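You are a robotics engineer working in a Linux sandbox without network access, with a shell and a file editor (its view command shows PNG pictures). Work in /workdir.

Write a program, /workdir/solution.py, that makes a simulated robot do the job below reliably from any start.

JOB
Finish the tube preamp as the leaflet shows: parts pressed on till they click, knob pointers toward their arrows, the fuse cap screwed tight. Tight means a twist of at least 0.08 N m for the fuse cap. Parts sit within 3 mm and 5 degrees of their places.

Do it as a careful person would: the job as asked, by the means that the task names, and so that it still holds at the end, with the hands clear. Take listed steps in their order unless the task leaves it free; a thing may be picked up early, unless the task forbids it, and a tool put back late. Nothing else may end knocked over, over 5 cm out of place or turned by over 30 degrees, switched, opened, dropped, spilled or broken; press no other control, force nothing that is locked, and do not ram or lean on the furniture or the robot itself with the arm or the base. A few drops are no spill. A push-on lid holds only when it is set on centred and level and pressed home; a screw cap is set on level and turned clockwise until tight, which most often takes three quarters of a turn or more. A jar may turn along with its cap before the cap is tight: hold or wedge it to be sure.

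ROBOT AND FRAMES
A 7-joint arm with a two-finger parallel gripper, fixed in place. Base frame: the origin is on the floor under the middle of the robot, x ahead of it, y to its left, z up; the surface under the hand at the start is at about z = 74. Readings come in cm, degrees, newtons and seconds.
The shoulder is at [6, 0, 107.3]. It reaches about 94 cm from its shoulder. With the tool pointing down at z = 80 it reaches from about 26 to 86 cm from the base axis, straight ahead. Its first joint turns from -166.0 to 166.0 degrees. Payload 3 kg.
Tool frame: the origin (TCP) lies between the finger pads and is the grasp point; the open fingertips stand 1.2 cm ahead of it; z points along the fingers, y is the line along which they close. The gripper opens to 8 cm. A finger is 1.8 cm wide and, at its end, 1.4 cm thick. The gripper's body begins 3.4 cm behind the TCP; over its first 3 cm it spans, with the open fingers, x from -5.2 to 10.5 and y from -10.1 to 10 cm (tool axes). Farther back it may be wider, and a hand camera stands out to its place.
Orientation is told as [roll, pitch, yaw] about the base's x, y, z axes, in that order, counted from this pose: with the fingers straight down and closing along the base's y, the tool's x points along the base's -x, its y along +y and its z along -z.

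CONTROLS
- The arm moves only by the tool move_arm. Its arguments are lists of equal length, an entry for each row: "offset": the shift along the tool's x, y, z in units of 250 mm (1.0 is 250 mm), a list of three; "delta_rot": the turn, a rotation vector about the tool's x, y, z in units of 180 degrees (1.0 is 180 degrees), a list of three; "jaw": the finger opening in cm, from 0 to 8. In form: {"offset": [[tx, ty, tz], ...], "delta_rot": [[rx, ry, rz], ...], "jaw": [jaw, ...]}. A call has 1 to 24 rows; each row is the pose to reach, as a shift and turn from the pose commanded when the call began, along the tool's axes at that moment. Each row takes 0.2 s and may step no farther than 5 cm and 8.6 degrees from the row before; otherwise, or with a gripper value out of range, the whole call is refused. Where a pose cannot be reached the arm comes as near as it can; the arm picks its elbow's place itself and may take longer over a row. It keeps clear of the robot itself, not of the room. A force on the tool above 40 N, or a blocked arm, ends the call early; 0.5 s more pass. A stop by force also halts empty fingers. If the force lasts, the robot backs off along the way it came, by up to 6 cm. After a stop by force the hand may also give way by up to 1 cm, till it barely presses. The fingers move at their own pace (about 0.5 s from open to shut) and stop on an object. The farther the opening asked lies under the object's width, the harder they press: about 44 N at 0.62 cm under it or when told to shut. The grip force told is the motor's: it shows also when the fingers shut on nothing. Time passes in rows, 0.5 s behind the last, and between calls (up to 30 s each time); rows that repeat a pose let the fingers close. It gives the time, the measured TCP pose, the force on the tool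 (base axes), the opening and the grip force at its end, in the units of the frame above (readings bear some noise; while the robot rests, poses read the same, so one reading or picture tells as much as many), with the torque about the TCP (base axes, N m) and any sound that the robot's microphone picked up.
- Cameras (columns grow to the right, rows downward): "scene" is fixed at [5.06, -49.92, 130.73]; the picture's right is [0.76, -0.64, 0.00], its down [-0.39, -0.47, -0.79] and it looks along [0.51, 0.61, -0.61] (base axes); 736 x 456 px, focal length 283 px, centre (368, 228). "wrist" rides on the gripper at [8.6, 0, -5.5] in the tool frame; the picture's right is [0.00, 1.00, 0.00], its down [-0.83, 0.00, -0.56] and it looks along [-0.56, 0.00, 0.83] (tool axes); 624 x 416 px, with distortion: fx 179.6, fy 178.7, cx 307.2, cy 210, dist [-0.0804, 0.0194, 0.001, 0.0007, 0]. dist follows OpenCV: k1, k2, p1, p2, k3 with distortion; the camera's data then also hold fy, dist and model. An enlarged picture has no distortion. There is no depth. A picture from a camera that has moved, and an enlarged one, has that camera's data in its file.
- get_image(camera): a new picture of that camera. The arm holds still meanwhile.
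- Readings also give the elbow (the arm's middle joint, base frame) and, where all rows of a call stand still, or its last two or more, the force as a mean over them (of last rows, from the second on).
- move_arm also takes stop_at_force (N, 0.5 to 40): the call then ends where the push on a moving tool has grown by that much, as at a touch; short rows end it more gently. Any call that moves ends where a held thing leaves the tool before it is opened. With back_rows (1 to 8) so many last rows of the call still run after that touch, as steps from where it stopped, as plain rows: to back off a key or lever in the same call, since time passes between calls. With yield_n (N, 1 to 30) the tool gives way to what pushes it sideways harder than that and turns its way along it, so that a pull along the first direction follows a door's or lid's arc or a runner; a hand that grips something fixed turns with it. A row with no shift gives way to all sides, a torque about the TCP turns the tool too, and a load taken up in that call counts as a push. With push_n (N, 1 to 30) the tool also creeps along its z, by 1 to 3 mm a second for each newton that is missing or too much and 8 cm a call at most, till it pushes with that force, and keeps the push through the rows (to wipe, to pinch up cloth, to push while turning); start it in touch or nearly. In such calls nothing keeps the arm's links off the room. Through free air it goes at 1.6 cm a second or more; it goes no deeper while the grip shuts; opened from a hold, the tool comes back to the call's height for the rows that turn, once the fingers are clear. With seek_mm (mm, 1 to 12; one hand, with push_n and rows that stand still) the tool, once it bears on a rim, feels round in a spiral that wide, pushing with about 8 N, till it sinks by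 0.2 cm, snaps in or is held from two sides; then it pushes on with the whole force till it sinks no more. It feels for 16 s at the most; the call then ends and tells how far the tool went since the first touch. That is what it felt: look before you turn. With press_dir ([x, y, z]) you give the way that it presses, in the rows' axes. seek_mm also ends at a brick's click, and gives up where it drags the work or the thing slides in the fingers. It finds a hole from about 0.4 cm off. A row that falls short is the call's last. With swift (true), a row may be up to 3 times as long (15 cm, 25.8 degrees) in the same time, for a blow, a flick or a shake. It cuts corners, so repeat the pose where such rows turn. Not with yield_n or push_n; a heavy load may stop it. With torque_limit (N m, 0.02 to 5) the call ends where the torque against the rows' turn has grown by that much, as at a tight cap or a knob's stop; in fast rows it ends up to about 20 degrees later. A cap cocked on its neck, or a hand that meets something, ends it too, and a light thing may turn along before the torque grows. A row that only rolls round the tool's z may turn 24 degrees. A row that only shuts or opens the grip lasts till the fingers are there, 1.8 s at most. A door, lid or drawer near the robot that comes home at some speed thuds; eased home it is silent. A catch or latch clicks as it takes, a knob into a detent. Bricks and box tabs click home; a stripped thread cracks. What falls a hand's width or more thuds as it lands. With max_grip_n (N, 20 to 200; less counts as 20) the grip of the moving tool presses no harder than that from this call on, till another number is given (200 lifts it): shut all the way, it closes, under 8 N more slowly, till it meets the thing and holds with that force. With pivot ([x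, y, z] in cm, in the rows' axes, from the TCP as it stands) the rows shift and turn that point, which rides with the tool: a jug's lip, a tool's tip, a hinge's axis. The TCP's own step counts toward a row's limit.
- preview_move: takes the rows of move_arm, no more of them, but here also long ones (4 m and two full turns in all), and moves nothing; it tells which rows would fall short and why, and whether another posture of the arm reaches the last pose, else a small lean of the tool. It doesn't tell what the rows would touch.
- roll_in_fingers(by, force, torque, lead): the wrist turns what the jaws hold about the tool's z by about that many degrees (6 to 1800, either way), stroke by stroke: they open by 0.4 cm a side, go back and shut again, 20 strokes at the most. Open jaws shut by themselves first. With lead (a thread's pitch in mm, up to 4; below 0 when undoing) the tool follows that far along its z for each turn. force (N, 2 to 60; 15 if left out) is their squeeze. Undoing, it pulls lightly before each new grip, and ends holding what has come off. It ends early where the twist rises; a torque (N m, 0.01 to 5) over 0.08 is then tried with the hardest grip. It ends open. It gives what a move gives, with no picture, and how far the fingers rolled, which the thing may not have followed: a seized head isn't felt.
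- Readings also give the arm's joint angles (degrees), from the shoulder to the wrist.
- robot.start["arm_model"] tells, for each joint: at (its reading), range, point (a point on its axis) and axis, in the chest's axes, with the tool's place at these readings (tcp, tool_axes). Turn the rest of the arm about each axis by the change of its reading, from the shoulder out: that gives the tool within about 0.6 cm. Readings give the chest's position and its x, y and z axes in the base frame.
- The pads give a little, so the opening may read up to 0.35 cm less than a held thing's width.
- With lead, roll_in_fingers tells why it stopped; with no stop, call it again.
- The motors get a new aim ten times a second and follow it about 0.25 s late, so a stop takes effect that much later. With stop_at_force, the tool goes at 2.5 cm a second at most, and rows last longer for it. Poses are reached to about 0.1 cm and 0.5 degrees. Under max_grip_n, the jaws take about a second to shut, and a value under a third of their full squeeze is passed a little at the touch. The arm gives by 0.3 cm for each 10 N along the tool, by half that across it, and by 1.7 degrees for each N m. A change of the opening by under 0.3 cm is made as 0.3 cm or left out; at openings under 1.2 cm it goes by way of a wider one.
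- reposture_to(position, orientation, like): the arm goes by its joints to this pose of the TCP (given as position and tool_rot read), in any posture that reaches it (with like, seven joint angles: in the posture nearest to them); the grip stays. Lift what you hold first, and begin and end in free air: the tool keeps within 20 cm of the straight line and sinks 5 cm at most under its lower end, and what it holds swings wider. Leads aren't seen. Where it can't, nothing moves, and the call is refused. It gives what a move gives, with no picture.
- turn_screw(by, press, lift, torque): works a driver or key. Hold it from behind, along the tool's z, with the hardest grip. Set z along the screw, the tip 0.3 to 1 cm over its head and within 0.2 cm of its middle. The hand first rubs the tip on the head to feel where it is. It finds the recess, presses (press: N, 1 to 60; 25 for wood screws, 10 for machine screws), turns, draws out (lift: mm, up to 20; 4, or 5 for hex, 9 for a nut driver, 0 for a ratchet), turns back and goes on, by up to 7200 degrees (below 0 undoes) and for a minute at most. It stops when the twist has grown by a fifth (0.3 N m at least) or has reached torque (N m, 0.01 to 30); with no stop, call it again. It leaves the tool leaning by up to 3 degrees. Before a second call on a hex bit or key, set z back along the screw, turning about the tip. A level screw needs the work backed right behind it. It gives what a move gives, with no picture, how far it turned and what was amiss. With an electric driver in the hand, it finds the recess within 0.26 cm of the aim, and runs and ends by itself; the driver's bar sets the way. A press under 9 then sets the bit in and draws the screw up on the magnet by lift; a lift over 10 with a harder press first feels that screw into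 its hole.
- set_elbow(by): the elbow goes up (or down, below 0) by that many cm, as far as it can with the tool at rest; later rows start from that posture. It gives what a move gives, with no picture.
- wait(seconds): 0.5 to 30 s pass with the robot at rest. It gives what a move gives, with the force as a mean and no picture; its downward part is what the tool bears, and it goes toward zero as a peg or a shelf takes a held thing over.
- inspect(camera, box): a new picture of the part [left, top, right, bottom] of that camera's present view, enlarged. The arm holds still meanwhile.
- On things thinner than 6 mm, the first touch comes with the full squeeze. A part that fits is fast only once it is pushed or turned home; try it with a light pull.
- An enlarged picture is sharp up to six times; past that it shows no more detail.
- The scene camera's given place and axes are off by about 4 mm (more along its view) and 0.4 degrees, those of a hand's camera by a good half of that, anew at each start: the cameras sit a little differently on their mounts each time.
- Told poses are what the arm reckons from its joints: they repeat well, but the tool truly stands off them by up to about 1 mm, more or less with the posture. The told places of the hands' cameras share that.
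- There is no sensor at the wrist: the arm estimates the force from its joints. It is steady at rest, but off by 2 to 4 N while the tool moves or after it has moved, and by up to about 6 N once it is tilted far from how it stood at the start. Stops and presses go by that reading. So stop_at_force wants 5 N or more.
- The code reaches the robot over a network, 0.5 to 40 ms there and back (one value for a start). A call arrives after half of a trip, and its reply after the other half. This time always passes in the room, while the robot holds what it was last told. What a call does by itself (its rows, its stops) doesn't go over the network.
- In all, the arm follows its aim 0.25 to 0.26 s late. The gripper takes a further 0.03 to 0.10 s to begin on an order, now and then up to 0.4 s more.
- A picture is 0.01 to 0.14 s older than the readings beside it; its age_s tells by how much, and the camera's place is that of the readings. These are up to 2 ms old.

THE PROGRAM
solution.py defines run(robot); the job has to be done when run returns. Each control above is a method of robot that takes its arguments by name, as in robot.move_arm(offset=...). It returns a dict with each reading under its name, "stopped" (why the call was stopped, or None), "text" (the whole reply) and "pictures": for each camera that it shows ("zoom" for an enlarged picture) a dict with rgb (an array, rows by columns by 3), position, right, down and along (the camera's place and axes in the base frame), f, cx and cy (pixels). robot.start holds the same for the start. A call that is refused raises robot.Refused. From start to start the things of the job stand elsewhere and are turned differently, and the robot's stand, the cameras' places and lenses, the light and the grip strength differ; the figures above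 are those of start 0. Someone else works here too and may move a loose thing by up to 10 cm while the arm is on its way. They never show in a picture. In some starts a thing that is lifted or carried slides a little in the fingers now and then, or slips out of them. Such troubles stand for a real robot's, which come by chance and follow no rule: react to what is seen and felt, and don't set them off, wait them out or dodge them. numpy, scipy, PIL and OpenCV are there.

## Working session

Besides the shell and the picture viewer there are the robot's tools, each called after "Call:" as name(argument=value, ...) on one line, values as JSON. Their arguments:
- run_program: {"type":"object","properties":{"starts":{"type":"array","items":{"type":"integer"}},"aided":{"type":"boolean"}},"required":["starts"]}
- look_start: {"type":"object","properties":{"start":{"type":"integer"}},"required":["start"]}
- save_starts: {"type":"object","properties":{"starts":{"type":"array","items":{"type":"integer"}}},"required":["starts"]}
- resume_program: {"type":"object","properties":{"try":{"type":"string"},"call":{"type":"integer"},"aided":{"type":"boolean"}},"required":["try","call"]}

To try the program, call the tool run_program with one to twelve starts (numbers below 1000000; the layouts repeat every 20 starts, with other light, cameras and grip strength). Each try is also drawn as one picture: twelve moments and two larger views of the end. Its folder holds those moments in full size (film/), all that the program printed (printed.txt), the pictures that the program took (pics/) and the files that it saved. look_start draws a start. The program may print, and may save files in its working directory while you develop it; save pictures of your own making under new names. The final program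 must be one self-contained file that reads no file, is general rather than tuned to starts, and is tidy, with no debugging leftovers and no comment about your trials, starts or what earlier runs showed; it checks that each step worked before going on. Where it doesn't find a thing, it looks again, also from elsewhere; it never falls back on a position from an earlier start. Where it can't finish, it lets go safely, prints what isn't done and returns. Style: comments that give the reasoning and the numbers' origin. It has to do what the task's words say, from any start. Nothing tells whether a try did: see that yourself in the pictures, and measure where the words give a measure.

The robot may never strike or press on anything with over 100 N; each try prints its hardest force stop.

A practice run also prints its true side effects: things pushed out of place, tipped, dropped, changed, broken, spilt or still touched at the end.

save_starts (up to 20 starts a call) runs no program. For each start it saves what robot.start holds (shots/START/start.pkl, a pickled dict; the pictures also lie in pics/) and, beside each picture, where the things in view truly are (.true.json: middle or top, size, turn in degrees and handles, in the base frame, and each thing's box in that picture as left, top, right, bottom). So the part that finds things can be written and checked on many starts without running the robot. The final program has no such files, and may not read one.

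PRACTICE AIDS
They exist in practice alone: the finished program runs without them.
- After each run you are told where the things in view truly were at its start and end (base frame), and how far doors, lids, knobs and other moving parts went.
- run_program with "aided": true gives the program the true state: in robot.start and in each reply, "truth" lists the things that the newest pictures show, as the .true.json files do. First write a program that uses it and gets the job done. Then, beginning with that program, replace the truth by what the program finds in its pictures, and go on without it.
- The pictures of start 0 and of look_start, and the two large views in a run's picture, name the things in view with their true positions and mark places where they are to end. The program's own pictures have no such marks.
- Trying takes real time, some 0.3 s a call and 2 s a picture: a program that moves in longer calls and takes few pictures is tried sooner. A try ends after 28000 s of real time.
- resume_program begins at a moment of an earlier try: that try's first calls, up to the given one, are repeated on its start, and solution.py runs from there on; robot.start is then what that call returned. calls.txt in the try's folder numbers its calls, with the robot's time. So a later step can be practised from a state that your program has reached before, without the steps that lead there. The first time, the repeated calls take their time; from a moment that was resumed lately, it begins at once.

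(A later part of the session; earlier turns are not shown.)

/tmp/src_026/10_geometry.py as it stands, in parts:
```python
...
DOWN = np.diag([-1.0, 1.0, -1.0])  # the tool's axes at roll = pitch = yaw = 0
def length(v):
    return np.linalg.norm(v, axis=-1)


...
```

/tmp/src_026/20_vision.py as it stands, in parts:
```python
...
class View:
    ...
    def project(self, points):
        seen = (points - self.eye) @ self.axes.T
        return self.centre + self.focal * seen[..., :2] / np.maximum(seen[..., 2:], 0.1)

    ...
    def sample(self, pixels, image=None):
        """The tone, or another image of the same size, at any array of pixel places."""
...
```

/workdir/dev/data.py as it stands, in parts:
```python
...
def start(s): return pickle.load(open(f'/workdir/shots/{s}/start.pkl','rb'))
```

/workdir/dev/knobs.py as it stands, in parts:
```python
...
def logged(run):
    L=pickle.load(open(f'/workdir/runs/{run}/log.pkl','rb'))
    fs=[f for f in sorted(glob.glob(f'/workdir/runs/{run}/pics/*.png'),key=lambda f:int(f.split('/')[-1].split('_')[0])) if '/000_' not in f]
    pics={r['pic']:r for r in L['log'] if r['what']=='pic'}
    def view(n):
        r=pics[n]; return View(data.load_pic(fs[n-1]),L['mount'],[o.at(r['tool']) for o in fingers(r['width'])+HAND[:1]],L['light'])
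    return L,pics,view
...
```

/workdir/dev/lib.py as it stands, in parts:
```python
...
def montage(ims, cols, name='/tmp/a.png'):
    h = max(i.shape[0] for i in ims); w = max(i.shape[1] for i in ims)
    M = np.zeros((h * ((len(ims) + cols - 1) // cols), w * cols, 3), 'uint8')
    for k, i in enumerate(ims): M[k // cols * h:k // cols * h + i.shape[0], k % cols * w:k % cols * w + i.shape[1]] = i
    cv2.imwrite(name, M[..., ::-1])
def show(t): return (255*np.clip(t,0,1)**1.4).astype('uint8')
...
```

```bash
cd /workdir; cat > dev/tr2.sh <<'EOF'
#!/bin/bash
grep -v "push_n\|in hand: width [0-9.]*  true\|goal \|stop_at_force': 7\|SET DOWN\|stock lost: \[\]\|examine\|thud" $1/trace.txt | sed 's/true-est/Δ/; s/the force on the tool changed.*//; s/  */ /g' | awk '/DROP/{p=1} p' | cut -c1-140
EOF
chmod +x dev/tr2.sh; dev/tr2.sh runs/028_start20; echo =======;  dev/tr2.sh runs/028_start29
```

```text
 DROP fuse cap [ 38.95 -28.94 74. ]
 identify 0.72 2 [ 38.97 -27.5 75.15] Δ [0.03 0. 0.05] tilt 90/93
[c128 p32 t154] TAKE fuse cap [ 38.97 -27.5 75.19] lean 90 tilt 3 short 0.64 open 4.22 room 0.35
 refit fuse cap True shift [-0.01 0.01 0. ] turn 0.4 Δ [ 0.04 -0.01 0.01] tilt 90/93
 identify 0.58 2 [41.57 36.66 75.15] Δ [0.03 0.04 0.05] tilt 90/90
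[c155 p35 t196] TAKE fuse cap [41.57 36.66 75.15] lean 90 tilt 1 short 0.59 open 3.85 room 0.35
 refit fuse cap True shift [-0. -0.01 0.02] turn 0.3 Δ [0.04 0.04 0.03] tilt 90/90
 identify 0.61 2 [35.24 42.25 75.12] Δ [-0.04 0.05 0.08] tilt 90/92
[c180 p38 t228] TAKE fuse cap [35.24 42.25 75.15] lean 88 tilt 4 short 0.63 open 3.74 room 0.35
 refit fuse cap True shift [0.01 0.04 0.03] turn 1.9 Δ [-0.05 0.01 0.02] tilt 90/90
 identify 0.81 2 [ 46.9 -28.91 75.14] Δ [-0. 0.01 -0.04] tilt 90/88
[c209 p41 t275] TAKE fuse cap [ 46.9 -28.91 75.16] lean 91 tilt 3 short 0.55 open 3.86 room 0.35
 refit fuse cap True shift [-0.01 0. -0.02] turn 2.0 Δ [ 0. 0.01 -0.04] tilt 90/90
RESULT fuse cap False True Δ [ 5.9 -65.98 -0.01] tilt 90/90
[c227 p42 t310] TAKE gain knob [63.98 -8.78 75.49] lean 0 tilt 0 short 0.00 open 5.30 room 0.35
 refit gain knob True shift [-0.02 -0.01 -0. ] turn 0.5 Δ [ 0.04 -0.01 0.01] tilt 0/0 yaw -90.0/-90.0
 DROP gain knob [41.07 37.06 74. ]
 identify 0.00 2 
[c254 p45 t354] scan [40.98 35.89 75.8 ] 14
 identify 0.78 2 [45.02 30.36 75.14] Δ [-0.02 -0.06 0.06] tilt 101/102 yaw -60.0/-76.0
[c276 p50 t379] TAKE gain knob [45.02 30.36 75.28] lean 101 tilt 8 short 0.87 open 4.83 room 0.30
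 refit gain knob True shift [ 0.02 0.01 -0.17] turn 0.4 Δ [-0.04 -0.08 0.09] tilt 101/102 yaw -60.0/-154.2
 identify 0.67 2 [35.57 47.13 75.15] Δ [ 0.03 -0.03 0.05] tilt 101/102 yaw 92.0/-178.8
[c302 p53 t418] TAKE gain knob [35.57 47.13 75.28] lean 102 tilt 0 short 0.51 open 4.43 room 0.35
 refit gain knob True shift [-0.08 -0. -0.23] turn 0.6 Δ [ 0.11 -0.03 0.15] tilt 101/102 yaw 92.0/-2.6
 identify 0.69 2 [35.18 43.05 75.15] Δ [ 0.02 -0.05 0.05] tilt 101/102 yaw 91.0/-178.3
[c327 p56 t450] TAKE gain knob [35.18 43.05 75.28] lean 103 tilt 2 short 0.42 open 4.80 room 0.35
 refit gain knob True shift [ 0.06 -0.02 -0.19] turn 0.4 Δ [-0.04 -0.03 0.11] tilt 101/102 yaw 91.0/-4.3
 identify 0.77 2 [35.14 43.14 75.14] Δ [-0.04 -0.04 0.06] tilt 101/102 yaw 91.0/-178.3
[c353 p59 t484] TAKE gain knob [35.14 43.14 75.28] lean 102 tilt 1 short 0.53 open 4.61 room 0.35
 refit gain knob True shift [-0.06 0.03 -0.2 ] turn 0.1 Δ [ 0.02 -0.07 0.12] tilt 101/102 yaw 91.0/-3.4
RESULT gain knob False True Δ [ 0. -0.04 -0.11] tilt 101/104 yaw 91.0/-0.0
[c370 p60 t512] TAKE fuse [ 55.48 -15.35 76.1 ] lean 0 tilt 0 short 0.00 open 3.00 room 0.35
 refit fuse True shift [-0. 0.01 -0. ] turn 0.0 Δ [ 0.02 -0.07 0. ] tilt 0/0
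 DROP fuse [37.07 41.06 74. ]
 identify 0.75 2 [37.03 40.41 74.26] Δ [-0.03 -0.01 0.04] tilt 90/92
[c398 p63 t558] TAKE fuse [37.03 40.41 74.36] lean 90 tilt 1 short 1.00 open 5.01 room 0.04
 refit fuse True shift [ 0.08 -0.02 -0.15] turn 1.5 Δ [-0.11 0.01 0.09] tilt 90/91
 . 403 {'stop_at_force': 10} [36.91, 40.47, 77.92] foot 0.00 F [-2.2, 0.9, 2.9] w 5.06 stopped in row 11: 
 . 404 {'stop_at_force': 10} [36.94, 40.49, 77.91] foot 0.00 F [-0.5, 0.7, 2.1] w 5.06 stopped in row 3: 
[c407 p64 t575] TROUBLE the fingers did not get hold of the fuse
 identify 0.57 2 [37.05 40.39 74.35] Δ [-0.05 0.01 -0.05] tilt 90/96
[c416 p66 t581] TAKE fuse [37.05 40.39 74.47] lean 90 tilt 0 short 0.99 open 5.16 room 0.15
 refit fuse True shift [-0.04 0. -0.19] turn 3.7 Δ [-0.01 0. 0.02] tilt 90/95
 identify 0.64 2 [ 46.99 -28.88 74.27] Δ [ 0.01 -0.02 0.03] tilt 90/91
[c444 p69 t626] TAKE fuse [ 46.99 -28.88 74.31] lean 92 tilt 1 short 1.00 open 2.59 room -0.03
 refit fuse True shift [-0.06 -0.04 0.01] turn 0.6 Δ [ 0.07 0.02 -0.03] tilt 90/90
 identify 0.63 2 [ 47.07 -28.97 74.23] Δ [-0.07 -0.03 0.07] tilt 90/91
[c469 p72 t660] TAKE fuse [ 47.07 -28.97 74.34] lean 90 tilt 1 short 1.00 open 5.15 room 0.02
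 refit fuse True shift [-0.01 0.02 -0.08] turn 0.8 Δ [-0.06 -0.05 0.04] tilt 90/91
[c479 p73 t679] TROUBLE the fingers did not get hold of the fuse
RESULT fuse False True Δ [-0.07 -0.03 -0.04] tilt 90/91
[c479 p73 t679] TAKE shield [56.52 34.84 77.25] lean 0 tilt 0 short 0.00 open 5.04 room 0.35
 refit shield True shift [-0.01 -0.01 0. ] turn 0.0 Δ [-0.01 -0.03 -0.05] tilt 0/0
 DROP shield [41.08 45.06 74. ]
 identify 0.50 2 [42.21 45.66 75.39] Δ [ 0.09 -0.06 -0.09] tilt 90/89
[c504 p76 t715] TAKE shield [42.21 45.66 75.39] lean 65 tilt 24 short 0.53 open 4.64 room 0.35
 refit shield True shift [0.13 0.07 0. ] turn 0.8 Δ [-0.04 -0.13 -0.09] tilt 90/89
 . 518 {'stop_at_force': 10} [34.54, 43.11, 81.06] foot 76.09 F [-2.3, -2.2, 0.8] w 2.59 stopped in row 4: 
 . 519 {'stop_at_force': 10} [34.57, 43.13, 81.03] foot 76.06 F [-2.5, -1.9, 3.0] w 2.59 stopped in row 3: 
 identify 0.35 2 [35.06 43.21 77.55] Δ [-0.06 -0.01 1.25] tilt 4/3
 identify 0.32 3 [35.05 43.23 77.43] Δ [-0.05 -0.03 1.37] tilt 4/178
RESULT shield True False Δ [-0.12 0.09 2.03] tilt 4/0
[c537 p80 t768] TAKE large tube [ 71.54 -15.38 79.03] lean 0 tilt 0 short 0.00 open 5.58 room 0.35
 refit large tube True shift [-0.01 0.01 -0. ] turn 0.0 Δ [-0.03 -0.03 -0.12] tilt 0/0
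 DROP large tube [ 40.98 -12.94 74. ]
 identify 0.51 2 [ 40.86 -12.88 75.52] Δ [-0.06 -0.02 0.08] tilt 91/92
[c561 p83 t806] TAKE large tube [ 40.86 -12.88 75.58] lean 64 tilt 27 short 0.44 open 4.59 room 0.35
 refit large tube True shift [-0.06 -0. -0.09] turn 1.1 Δ [ 0. -0.02 0.11] tilt 91/91
 identify 0.51 2 [ 46.97 -28.99 78.1 ] Δ [ 0.03 -0.01 -0. ] tilt 0/1
RESULT large tube True False Δ [ 0.03 -0.01 -0.12] tilt 0/0
[c589 p86 t848] TAKE transformer [71.5 -8.79 78. ] lean 0 tilt 0 short 0.00 open 5.82 room 0.35
 refit transformer True shift [-0. -0.01 0. ] turn 0.0 Δ [-0. -0.01 -0.1 ] tilt 0/0
 DROP transformer [ 40.97 -18.94 74. ]
 identify 0.60 2 [ 39.73 -19.34 75.67] Δ [0.07 0.04 0.03] tilt 90/90
[c613 p89 t886] TAKE transformer [ 39.73 -19.34 75.71] lean 63 tilt 27 short 0.27 open 4.90 room 0.35
 refit transformer True shift [-0.06 -0.06 -0.02] turn 0.5 Δ [0.13 0.1 0.01] tilt 90/90
 identify 0.75 2 [ 40.97 -18.96 77.14] Δ [-0.07 -0.04 -0.04] tilt 0/1
RESULT transformer True False Δ [-0.07 -0.04 -0.1 ] tilt 0/0
[c640 p92 t926] TAKE level knob [56.99 -8.78 75.49] lean 0 tilt 0 short 0.00 open 4.30 room 0.35
 refit level knob True shift [-0.01 0.01 -0.01] turn 0.3 Δ [ 0.02 -0.03 0.01] tilt 0/0 yaw -90.0/-90.0
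 DROP level knob [35.03 19.07 74. ]
 identify 0.00 2 
[c666 p95 t968] scan [35.3 18.44 75.8 ] 14
 identify 0.68 2 [36.05 11.94 75.07] Δ [ 0.05 -0.04 -0.07] tilt 180/179 yaw -118.0/-179.8
[c688 p100 t995] TAKE level knob [36.05 11.94 75.07] lean 150 tilt 29 short 0.34 open 4.68 room 0.35
 refit level knob True shift [-0. -0.05 -0.02] turn 5.8 Δ [ 0.05 0.01 -0.06] tilt 180/173 yaw -118.0/24.9
[c699 p101 t1016] TROUBLE the fingers did not get hold of the level knob
 identify 0.58 2 [36.08 11.94 75.09] Δ [ 0.02 -0.04 -0.09] tilt 180/178 yaw -118.0/-179.9
[c709 p103 t1030] TAKE level knob [36.08 11.94 75.09] lean 150 tilt 29 short 0.35 open 4.89 room 0.35
 refit level knob True shift [-0.02 -0.06 -0.04] turn 6.1 Δ [ 0.03 0.02 -0.05] tilt 180/174 yaw -118.0/-13.9
[c720 p104 t1050] TROUBLE the fingers did not get hold of the level knob
 identify 0.51 2 [36.06 11.97 75.19] Δ [ 0.04 -0.07 -0.19] tilt 180/175 yaw -118.0/-179.9
[c730 p106 t1067] TAKE level knob [36.06 11.97 75.19] lean 149 tilt 26 short 0.12 open 4.72 room 0.00
 refit level knob True shift [-0.01 -0.03 -0.14] turn 2.2 Δ [ 0.05 -0.04 -0.06] tilt 180/173 yaw -118.0/-78.2
[c740 p107 t1086] TROUBLE the fingers did not get hold of the level knob
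 identify 0.38 2 [36.05 11.98 75.19] Δ [ 0.05 -0.08 -0.19] tilt 180/176 yaw -118.0/-179.8
 identify 0.38 3 [36.06 11.9 75.06] Δ [ 0.04 -0. -0.06] tilt 180/177 yaw -118.0/180.0
[c757 p110 t1110] scan [36.06 11.97 75.19] 14
 ! follow short None [ 102.7 -27.7 -71.8 132.2 163.9 -32.7 -185. ] miss [-4.61 -6.02 -4.86] [ 8.57 28.64 -7.59]
 ! follow short None [ 102.5 -27.8 -71.5 132. 163.9 -33. -184.9] miss [-0.01 0. 1.73] [-0.05 0.02 -0.09]
 . 761 reposture_to {} [37.24, 13.47, 103.99] foot 0.00 F [-1.4, 0.2, -0.9] w 4.7 
 identify 0.43 2 [36.1 12. 75.18] Δ [-0. -0.1 -0.18] tilt 180/176 yaw -118.0/180.0
 identify 0.39 3 [36.1 11.96 75.02] Δ [ 0. -0.06 -0.02] tilt 180/179 yaw -118.0/-179.9
[c787 p116 t1158] scan [36.06 11.97 75.19] 25
 identify 0.48 2 [36.08 11.93 75.06] Δ [ 0.02 -0.03 -0.06] tilt 180/179 yaw -118.0/180.0
 identify 0.44 3 [36.08 11.92 75.02] Δ [ 0.02 -0.02 -0.02] tilt 180/179 yaw -118.0/-180.0
[c833 p131 t1211] TAKE level knob [36.08 11.92 75.02] lean 150 tilt 29 short 0.32 open 4.21 room 0.35
 refit level knob True shift [ 0.03 -0. -0.07] turn 1.5 Δ [-0.01 -0.02 0.05] tilt 180/179 yaw -118.0/75.4
[c843 p132 t1230] TROUBLE the fingers did not get hold of the level knob
RESULT level knob False True Δ [ 0.02 -0.02 -0.02] tilt 180/179 yaw -118.0/75.4
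 identify 0.40 2 [40.75 36.98 75.08] Δ [-0.05 -0.08 0.02] tilt 89/89
 identify 0.43 3 [40.75 36.99 75.13] Δ [-0.05 -0.09 -0.03] tilt 89/90
[c858 p135 t1251] END cpu 111
=======
 DROP fuse cap [40.99 37.98 74. ]
 identify 0.47 2 [39.73 37.39 75.18] Δ [0.07 0.01 0.02] tilt 90/86
 identify 0.45 3 [39.76 37.38 75.11] Δ [0.04 0.02 0.09] tilt 90/89
[c175 p41 t214] TAKE fuse cap [39.76 37.38 75.12] lean 90 tilt 2 short 0.63 open 4.09 room 0.35
 refit fuse cap True shift [ 0.02 -0.03 0.02] turn 2.0 Δ [0.01 0.05 0.05] tilt 90/88
 identify 0.83 2 [ 46.11 -35.01 75.14] Δ [-0.01 0.11 -0.04] tilt 89/91
[c203 p44 t254] TAKE fuse cap [ 46.11 -35.01 75.14] lean 101 tilt 10 short 0.72 open 3.90 room 0.35
 refit fuse cap True shift [-0.03 0. -0.01] turn 1.5 Δ [ 0.03 0.1 -0.03] tilt 89/90
 . 214 {} [44.99, -34.31, 82.88] foot 82.18 F [2.2, 1.7, 0.5] w 0.0 stopped in row 14: the held thing left the tool; the commanded pose is n
 ! follow short stopped in row 14: the held thing left the tool; the commanded pose is now the measured one [-19.9 22.3 -20.2 130.4 12.2 33.
[c214 p45 t276] TROUBLE the fuse cap slipped out of the fingers
 identify 0.00 2 
[c223 p47 t283] scan [ 45.43 -34.81 76.38] 14
 identify 0.29 2 [ 42.05 -30.44 75.3 ] Δ [ 0.25 -0.16 0.3 ] tilt 180/8
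 identify 0.20 3 [ 42.14 -30.52 75.4 ] Δ [ 0.16 -0.08 0.2 ] tilt 180/8
[c250 p53 t317] scan [ 45.43 -34.81 76.38] 25
 identify 0.20 2 [ 41.62 -31.22 75.48] Δ [0.68 0.62 0.12] tilt 180/59
 identify 0.17 2 [ 53.05 -22.57 76.24] Δ [-10.75 -8.03 -0.64] tilt 180/92
[c299 p69 t361] scan [ 42.03 -32.02 74. ] 26
 identify 0.17 2 [ 42.47 -29.94 75.57] Δ [-0.17 -0.66 0.03] tilt 180/122
 identify 0.36 2 [37.87 -4.48 74.44] Δ [ 4.43 -26.12 1.16] tilt 180/92
 identify 0.35 3 [38.45 -2.77 74.46] Δ [ 3.85 -27.83 1.14] tilt 180/90
 identify 0.38 2 [41.19 -4.63 75.85] Δ [ 1.11 -25.97 -0.25] tilt 180/91
 identify 0.42 3 [42.57 -2.56 75.78] Δ [ -0.27 -28.04 -0.18] tilt 180/107
[c367 p89 t429] TAKE fuse cap [42.57 -2.56 75.78] lean 112 tilt 5 short 0.31 open 4.15 room 0.35
 refit fuse cap False shift [ 0.03 0.08 -0.05] turn 0.2 Δ [ -0.3 -28.12 -0.14] tilt 180/107
 identify 0.42 2 [42.72 -2.1 75.99] Δ [ -0.42 -28.5 -0.39] tilt 180/91
 identify 0.35 3 [43.37 -3.73 74.68] Δ [ -1.07 -26.87 0.92] tilt 180/86
[c385 p93 t453] scan [42.57 -2.56 75.78] 14
 ! follow short None [ 5.2 -3.1 10.1 164.9 129.2 -7.1 14.7] miss [-0.02 0.01 -1.05] [-0.27 -0.07 0.03]
[c406 p97 t495] TROUBLE the hand did not get where it was sent
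 identify 0.38 2 [41.31 -1.86 74.46] Δ [ 0.99 -28.74 1.14] tilt 180/89
 identify 0.32 3 [40.76 -3.88 74.78] Δ [ 1.54 -26.72 0.82] tilt 180/97
[c420 p100 t514] scan [42.57 -2.56 75.78] 14
 identify 0.36 2 [37.86 -4.38 75.69] Δ [ 4.44 -26.22 -0.09] tilt 180/86
 identify 0.33 3 [37.9 -2.09 74.89] Δ [ 4.4 -28.51 0.71] tilt 180/93
 ! follow short None [ 157.3 13.8 -142.1 173.5 91.5 1. 23.4] miss [-2.45 2.43 0.17] [ 3.67 -1.55 30.39]
 ! follow short None [ 157.1 13.7 -142. 173.5 91.2 1.1 23.5] miss [-0.05 0. 16.81] [-0.1 -0. -0. ]
[c454 p106 t581] TROUBLE the arm cannot change its posture
RESULT fuse cap False True Δ [ -0.27 -28.04 -0.18] tilt 180/107
[c454 p106 t581] TAKE gain knob [ 63.56 -13.79 75.49] lean 10 tilt 10 short 0.00 open 4.30 room 0.35
 refit gain knob True shift [-0. 0.04 -0.01] turn 0.2 Δ [0.05 0.06 0.01] tilt 0/0 yaw -92.0/-91.8
 ! follow short None [163.6 -55.4 -90.6 90.5 -76.2 118.3 48.6] miss [-20.63 10.83 -25.08] [-12.88 32.77 -50.58]
 . 470 reposture_to {} [37.03, 41.98, 103.97] foot 102.45 F [2.7, 1.4, 0.4] w 2.04 
 DROP gain knob [36.99 41.97 74. ]
 identify 0.00 2 
[c484 p109 t631] scan [36.62 41.18 75.8 ] 14
 identify 0.61 2 [40.73 42.74 74.98] Δ [-0.03 0.06 0.02] tilt 180/178 yaw -147.0/179.9
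[c506 p114 t655] TAKE gain knob [40.73 42.74 75.03] lean 149 tilt 29 short 0.26 open 4.90 room 0.35
 refit gain knob True shift [-0.03 0. -0.06] turn 4.8 Δ [0.01 0.06 0.03] tilt 180/174 yaw -147.0/169.6
 identify 0.73 2 [35.19 35.91 75.16] Δ [-0.09 -0.01 0.04] tilt 101/102 yaw 65.0/-179.9
[c532 p117 t695] TAKE gain knob [35.19 35.91 75.29] lean 105 tilt 3 short 0.56 open 4.55 room 0.35
 refit gain knob True shift [ 0.02 0. -0.12] turn 0.2 Δ [-0.11 -0.01 0.03] tilt 101/102 yaw 65.0/0.6
 identify 0.73 2 [35.07 35.89 75.16] Δ [-0.07 0.01 0.04] tilt 101/102 yaw 68.0/178.7
[c558 p120 t726] TAKE gain knob [35.07 35.89 75.28] lean 112 tilt 10 short 0.50 open 4.73 room 0.35
 refit gain knob True shift [-0.03 0.01 -0.17] turn 0.1 Δ [-0.04 0.01 0.08] tilt 101/102 yaw 68.0/3.1
 identify 0.68 2 [34.99 35.97 75.16] Δ [-0.09 0.03 0.04] tilt 101/102 yaw 68.0/178.2
[c583 p123 t760] TAKE gain knob [34.99 35.97 75.28] lean 104 tilt 2 short 0.42 open 4.80 room 0.35
 refit gain knob True shift [ 0.01 -0.02 -0.12] turn 0.7 Δ [-0.1 0.05 0.04] tilt 101/103 yaw 68.0/4.1
RESULT gain knob False True Δ [-0.09 0.08 -0.11] tilt 101/104 yaw 68.0/-0.0
[c600 p124 t790] TAKE fuse [ 54.87 -20.09 76.1 ] lean 0 tilt 0 short 0.00 open 3.00 room 0.35
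 refit fuse True shift [-0.03 0. -0. ] turn 0.0 Δ [0.06 0.08 0. ] tilt 0/0
 DROP fuse [ 37.03 -34.03 74. ]
 identify 0.62 2 [ 37.29 -35.09 74.26] Δ [ 0.01 -0.01 0.04] tilt 90/91
[c625 p127 t826] TAKE fuse [ 37.29 -35.09 74.33] lean 90 tilt 0 short 1.00 open 4.62 room 0.02
 refit fuse True shift [-0.01 -0. -0.06] turn 1.3 Δ [ 0.02 -0.01 0.03] tilt 90/90
 identify 0.62 2 [ 45.06 -34.07 74.29] Δ [0.04 0.07 0.01] tilt 90/90
[c653 p130 t869] TAKE fuse [ 45.06 -34.07 74.3 ] lean 90 tilt 1 short 1.00 open 4.93 room -0.02
 refit fuse True shift [-0.04 0.01 -0.08] turn 0.8 Δ [0.08 0.06 0.08] tilt 90/91
 identify 0.62 2 [ 51.02 -32.03 74.26] Δ [-0.02 0.03 0.04] tilt 90/90
[c679 p133 t909] TAKE fuse [ 51.02 -32.03 74.31] lean 90 tilt 1 short 1.02 open 4.85 room -0.00
 refit fuse True shift [ 0.02 -0.05 -0.12] turn 0.5 Δ [-0.04 0.08 0.11] tilt 90/90
 identify 0.60 2 [ 51.01 -32. 74.26] Δ [-0.01 0.1 0.04] tilt 90/94
[c704 p136 t942] TAKE fuse [ 51.01 -32. 74.41] lean 90 tilt 1 short 1.00 open 5.11 room 0.07
 refit fuse True shift [ 0.02 -0.03 -0.18] turn 2.2 Δ [-0.03 0.14 0.08] tilt 90/94
RESULT fuse False True Δ [-0.01 0.12 0. ] tilt 90/90
[c720 p137 t966] TAKE shield [56.53 29.75 77.26] lean 0 tilt 0 short 0.00 open 5.04 room 0.35
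 refit shield True shift [-0.03 0.01 0. ] turn 0.0 Δ [ 0. 0.03 -0.06] tilt 0/0
 DROP shield [40.99 37.98 74. ]
 identify 0.34 2 [40.93 37.87 75.24] Δ [-0.03 -0.07 0.06] tilt 90/87
 identify 0.38 3 [40.94 37.82 75.33] Δ [-0.04 -0.02 -0.03] tilt 90/90
[c749 p141 t1006] scan [40.37 36.62 77.58] 14
 identify 0.38 2 [40.93 37.82 75.35] Δ [-0.03 -0.02 -0.05] tilt 90/89
 identify 0.41 3 [40.92 37.81 75.37] Δ [-0.02 -0.01 -0.07] tilt 90/90
[c776 p147 t1041] TAKE shield [40.92 37.81 75.37] lean 65 tilt 25 short 0.59 open 4.60 room 0.35
 refit shield True shift [ 0.01 0.1 -0.01] turn 0.7 Δ [-0.03 -0.11 -0.06] tilt 90/89
 identify 0.70 2 [41.05 38.08 76.71] Δ [-0.05 0.02 -0.01] tilt 0/0
RESULT shield True False Δ [-0.05 0.02 -0.08] tilt 0/0
[c806 p150 t1091] TAKE large tube [ 70.84 -20.63 79.02] lean 0 tilt 0 short 0.00 open 5.58 room 0.35
 refit large tube True shift [ 0.02 0.02 -0. ] turn 0.0 Δ [ 0.04 0.11 -0.12] tilt 0/0
 DROP large tube [ 41.02 -28.02 74. ]
 identify 0.52 2 [ 41.65 -28.05 75.53] no truth
[c831 p153 t1130] TAKE large tube [ 41.65 -28.05 75.58] lean 80 tilt 11 short 0.37 open 4.54 room 0.35
 refit large tube True shift [ 0.09 0.07 -0.24] turn 1.0 no truth
 identify 0.59 2 [ 45.13 -33.99 75.53] no truth
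[c857 p156 t1165] TAKE large tube [ 45.13 -33.99 75.58] lean 63 tilt 29 short 0.42 open 4.65 room 0.35
 refit large tube True shift [-0.08 -0.12 -0.06] turn 1.3 no truth
 . 862 {'stop_at_force': 10} [43.6, -35.42, 77.87] foot 0.00 F [2.0, 0.0, 2.4] w 4.62 stopped in row 12: 
 identify 0.44 2 [ 45.17 -34.01 78.21] no truth
 identify 0.45 3 [ 45.15 -33.99 78.18] no truth
RESULT large tube True False no truth
[c889 p160 t1215] TAKE transformer [ 71.1 -14.03 78. ] lean 0 tilt 0 short 0.00 open 5.82 room 0.35
 refit transformer True shift [-0.03 0.01 0. ] turn 0.0 no truth
 DROP transformer [ 35.02 -20.03 74. ]
 identify 0.60 2 [ 35.32 -20.61 75.69] no truth
[c916 p163 t1254] TAKE transformer [ 35.32 -20.61 75.71] lean 64 tilt 26 short 0.27 open 5.31 room 0.35
 refit transformer True shift [-0.03 -0.03 -0.01] turn 1.3 no truth
 . 922 {'stop_at_force': 10} [35.84, -21.74, 76.74] foot 0.00 F [3.3, 1.9, 2.2] w 5.25 stopped in row 3: 
 . 923 {'stop_at_force': 10} [35.79, -21.72, 76.63] foot 0.00 F [2.9, 1.6, -0.2] w 5.25 stopped in row 2: 
[c926 p164 t1268] TROUBLE the fingers did not get hold of the transformer
 identify 0.66 2 [ 35.27 -20.59 75.7 ] no truth
[c935 p166 t1277] TAKE transformer [ 35.27 -20.59 75.72] lean 66 tilt 25 short 0.26 open 4.94 room 0.35
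 refit transformer True shift [ 0.03 -0.05 -0.03] turn 1.5 no truth
 identify 0.65 2 [ 39.02 -24.06 77.18] no truth
RESULT transformer True False no truth
[c961 p169 t1315] TAKE level knob [ 56.58 -13.55 75.49] lean 0 tilt 0 short 0.00 open 4.30 room 0.35
 refit level knob True shift [ 0.01 0.02 -0. ] turn 0.2 no truth
 DROP level knob [35. 21.97 74. ]
 identify 0.75 2 [35.66 20.42 74.9 ] no truth
[c987 p172 t1356] TAKE level knob [35.66 20.39 74.98] lean 20 tilt 20 short 0.00 open 4.30 room 0.34
 refit level knob True shift [ 0.02 0.02 -0. ] turn 0.0 no truth
 identify 0.68 2 [43. 30. 74.98] no truth
RESULT level knob True False no truth
 identify 0.42 2 [42.79 -4.36 74.74] no truth
 identify 0.35 3 [41.54 -6.43 75.33] no truth
[c1025 p178 t1404] scan [42.57 -2.56 75.78] 14
 identify 0.40 2 [37.86 -4.42 75.61] no truth
 identify 0.34 3 [38.44 -3.53 74.47] no truth
 ! follow short None [ 3. -2.1 10.6 163.5 134.5 -7. 7.6] miss [0. 0. 3.5] [0. 0. 0.]
 identify 0.35 2 [32.8 -4.41 75.8 ] no truth
 ! follow short None [ 7.8 -14.8 -31.8 173.6 -74.9 4.3 -93.9] miss [-3.68 -1.7 -0.02] [ 0.26 -3.32 -26.74]
 ! follow short None [ 7.8 -14.8 -31.7 173.6 -74.8 4.3 -93.8] miss [ 0. -0.01 16.05] [ 0.03 -0.01 -0.1 ]
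 . 1068 reposture_to {} [33.85, -4.57, 104.02] foot 0.00 F [2.2, -1.0, -0.2] w 4.92 
 ! follow short None [ 40.3 -87.3 -55.1 173.7 -65.6 80.3 -134.9] miss [ -0.01 -0.03 -16.27] [ 0.04 -0. 0.21]
[c1069 p186 t1484] TROUBLE the hand did not get where it was sent
RESULT fuse cap gave up the hand did not get where it was sent
[c1070 p186 t1485] END cpu 155
```

```bash
cd /workdir; cat > dev/crops.py <<'EOF'
exec(open('/workdir/dev/knobs.py').read().split("RUNS=")[0])
def crop(v,p,r=3.2,n=220):
    c=v.project(np.array(p,float)); k=r*v.focal/length(np.array(p)-v.eye); t=np.linspace(-k,k,n)
    P=np.stack(np.meshgrid(t,t),-1)+c; return show(v.sample(P))
EOF
python3 - <<'EOF'
exec(open('/workdir/dev/crops.py').read())
ims=[]
L,pics,view=logged('028_start20')
for n,p in ((31,(39,-27.5,75.15)),(32,(39,-27.5,75.15)),(33,(39,-27.5,75.15)),(34,(41.57,36.66,75.15)),(35,(41.57,36.66,75.15)),(37,(35.24,42.25,75.12)),(38,(35.24,42.25,75.12)),(40,(46.9,-28.9,75.14)),(41,(46.9,-28.9,75.14))): ims.append(crop(view(n),p))
L,pics,view=logged('028_start29')
for n in (51,52,53): ims.append(crop(view(n),(42.3,-30.6,75.6)))
for n in (87,88,89): ims.append(crop(view(n),(42.57,-2.56,75.78),4))
montage(ims,5)
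print(np.array(data.start(0)['arm_model']['range']))
EOF
```

```text
[[-164.  164.]
 [ -99.   99.]
 [-164.  164.]
 [   6.  174.]
 [-164.  164.]
 [ -33.  179.]
 [-209.  119.]]
```

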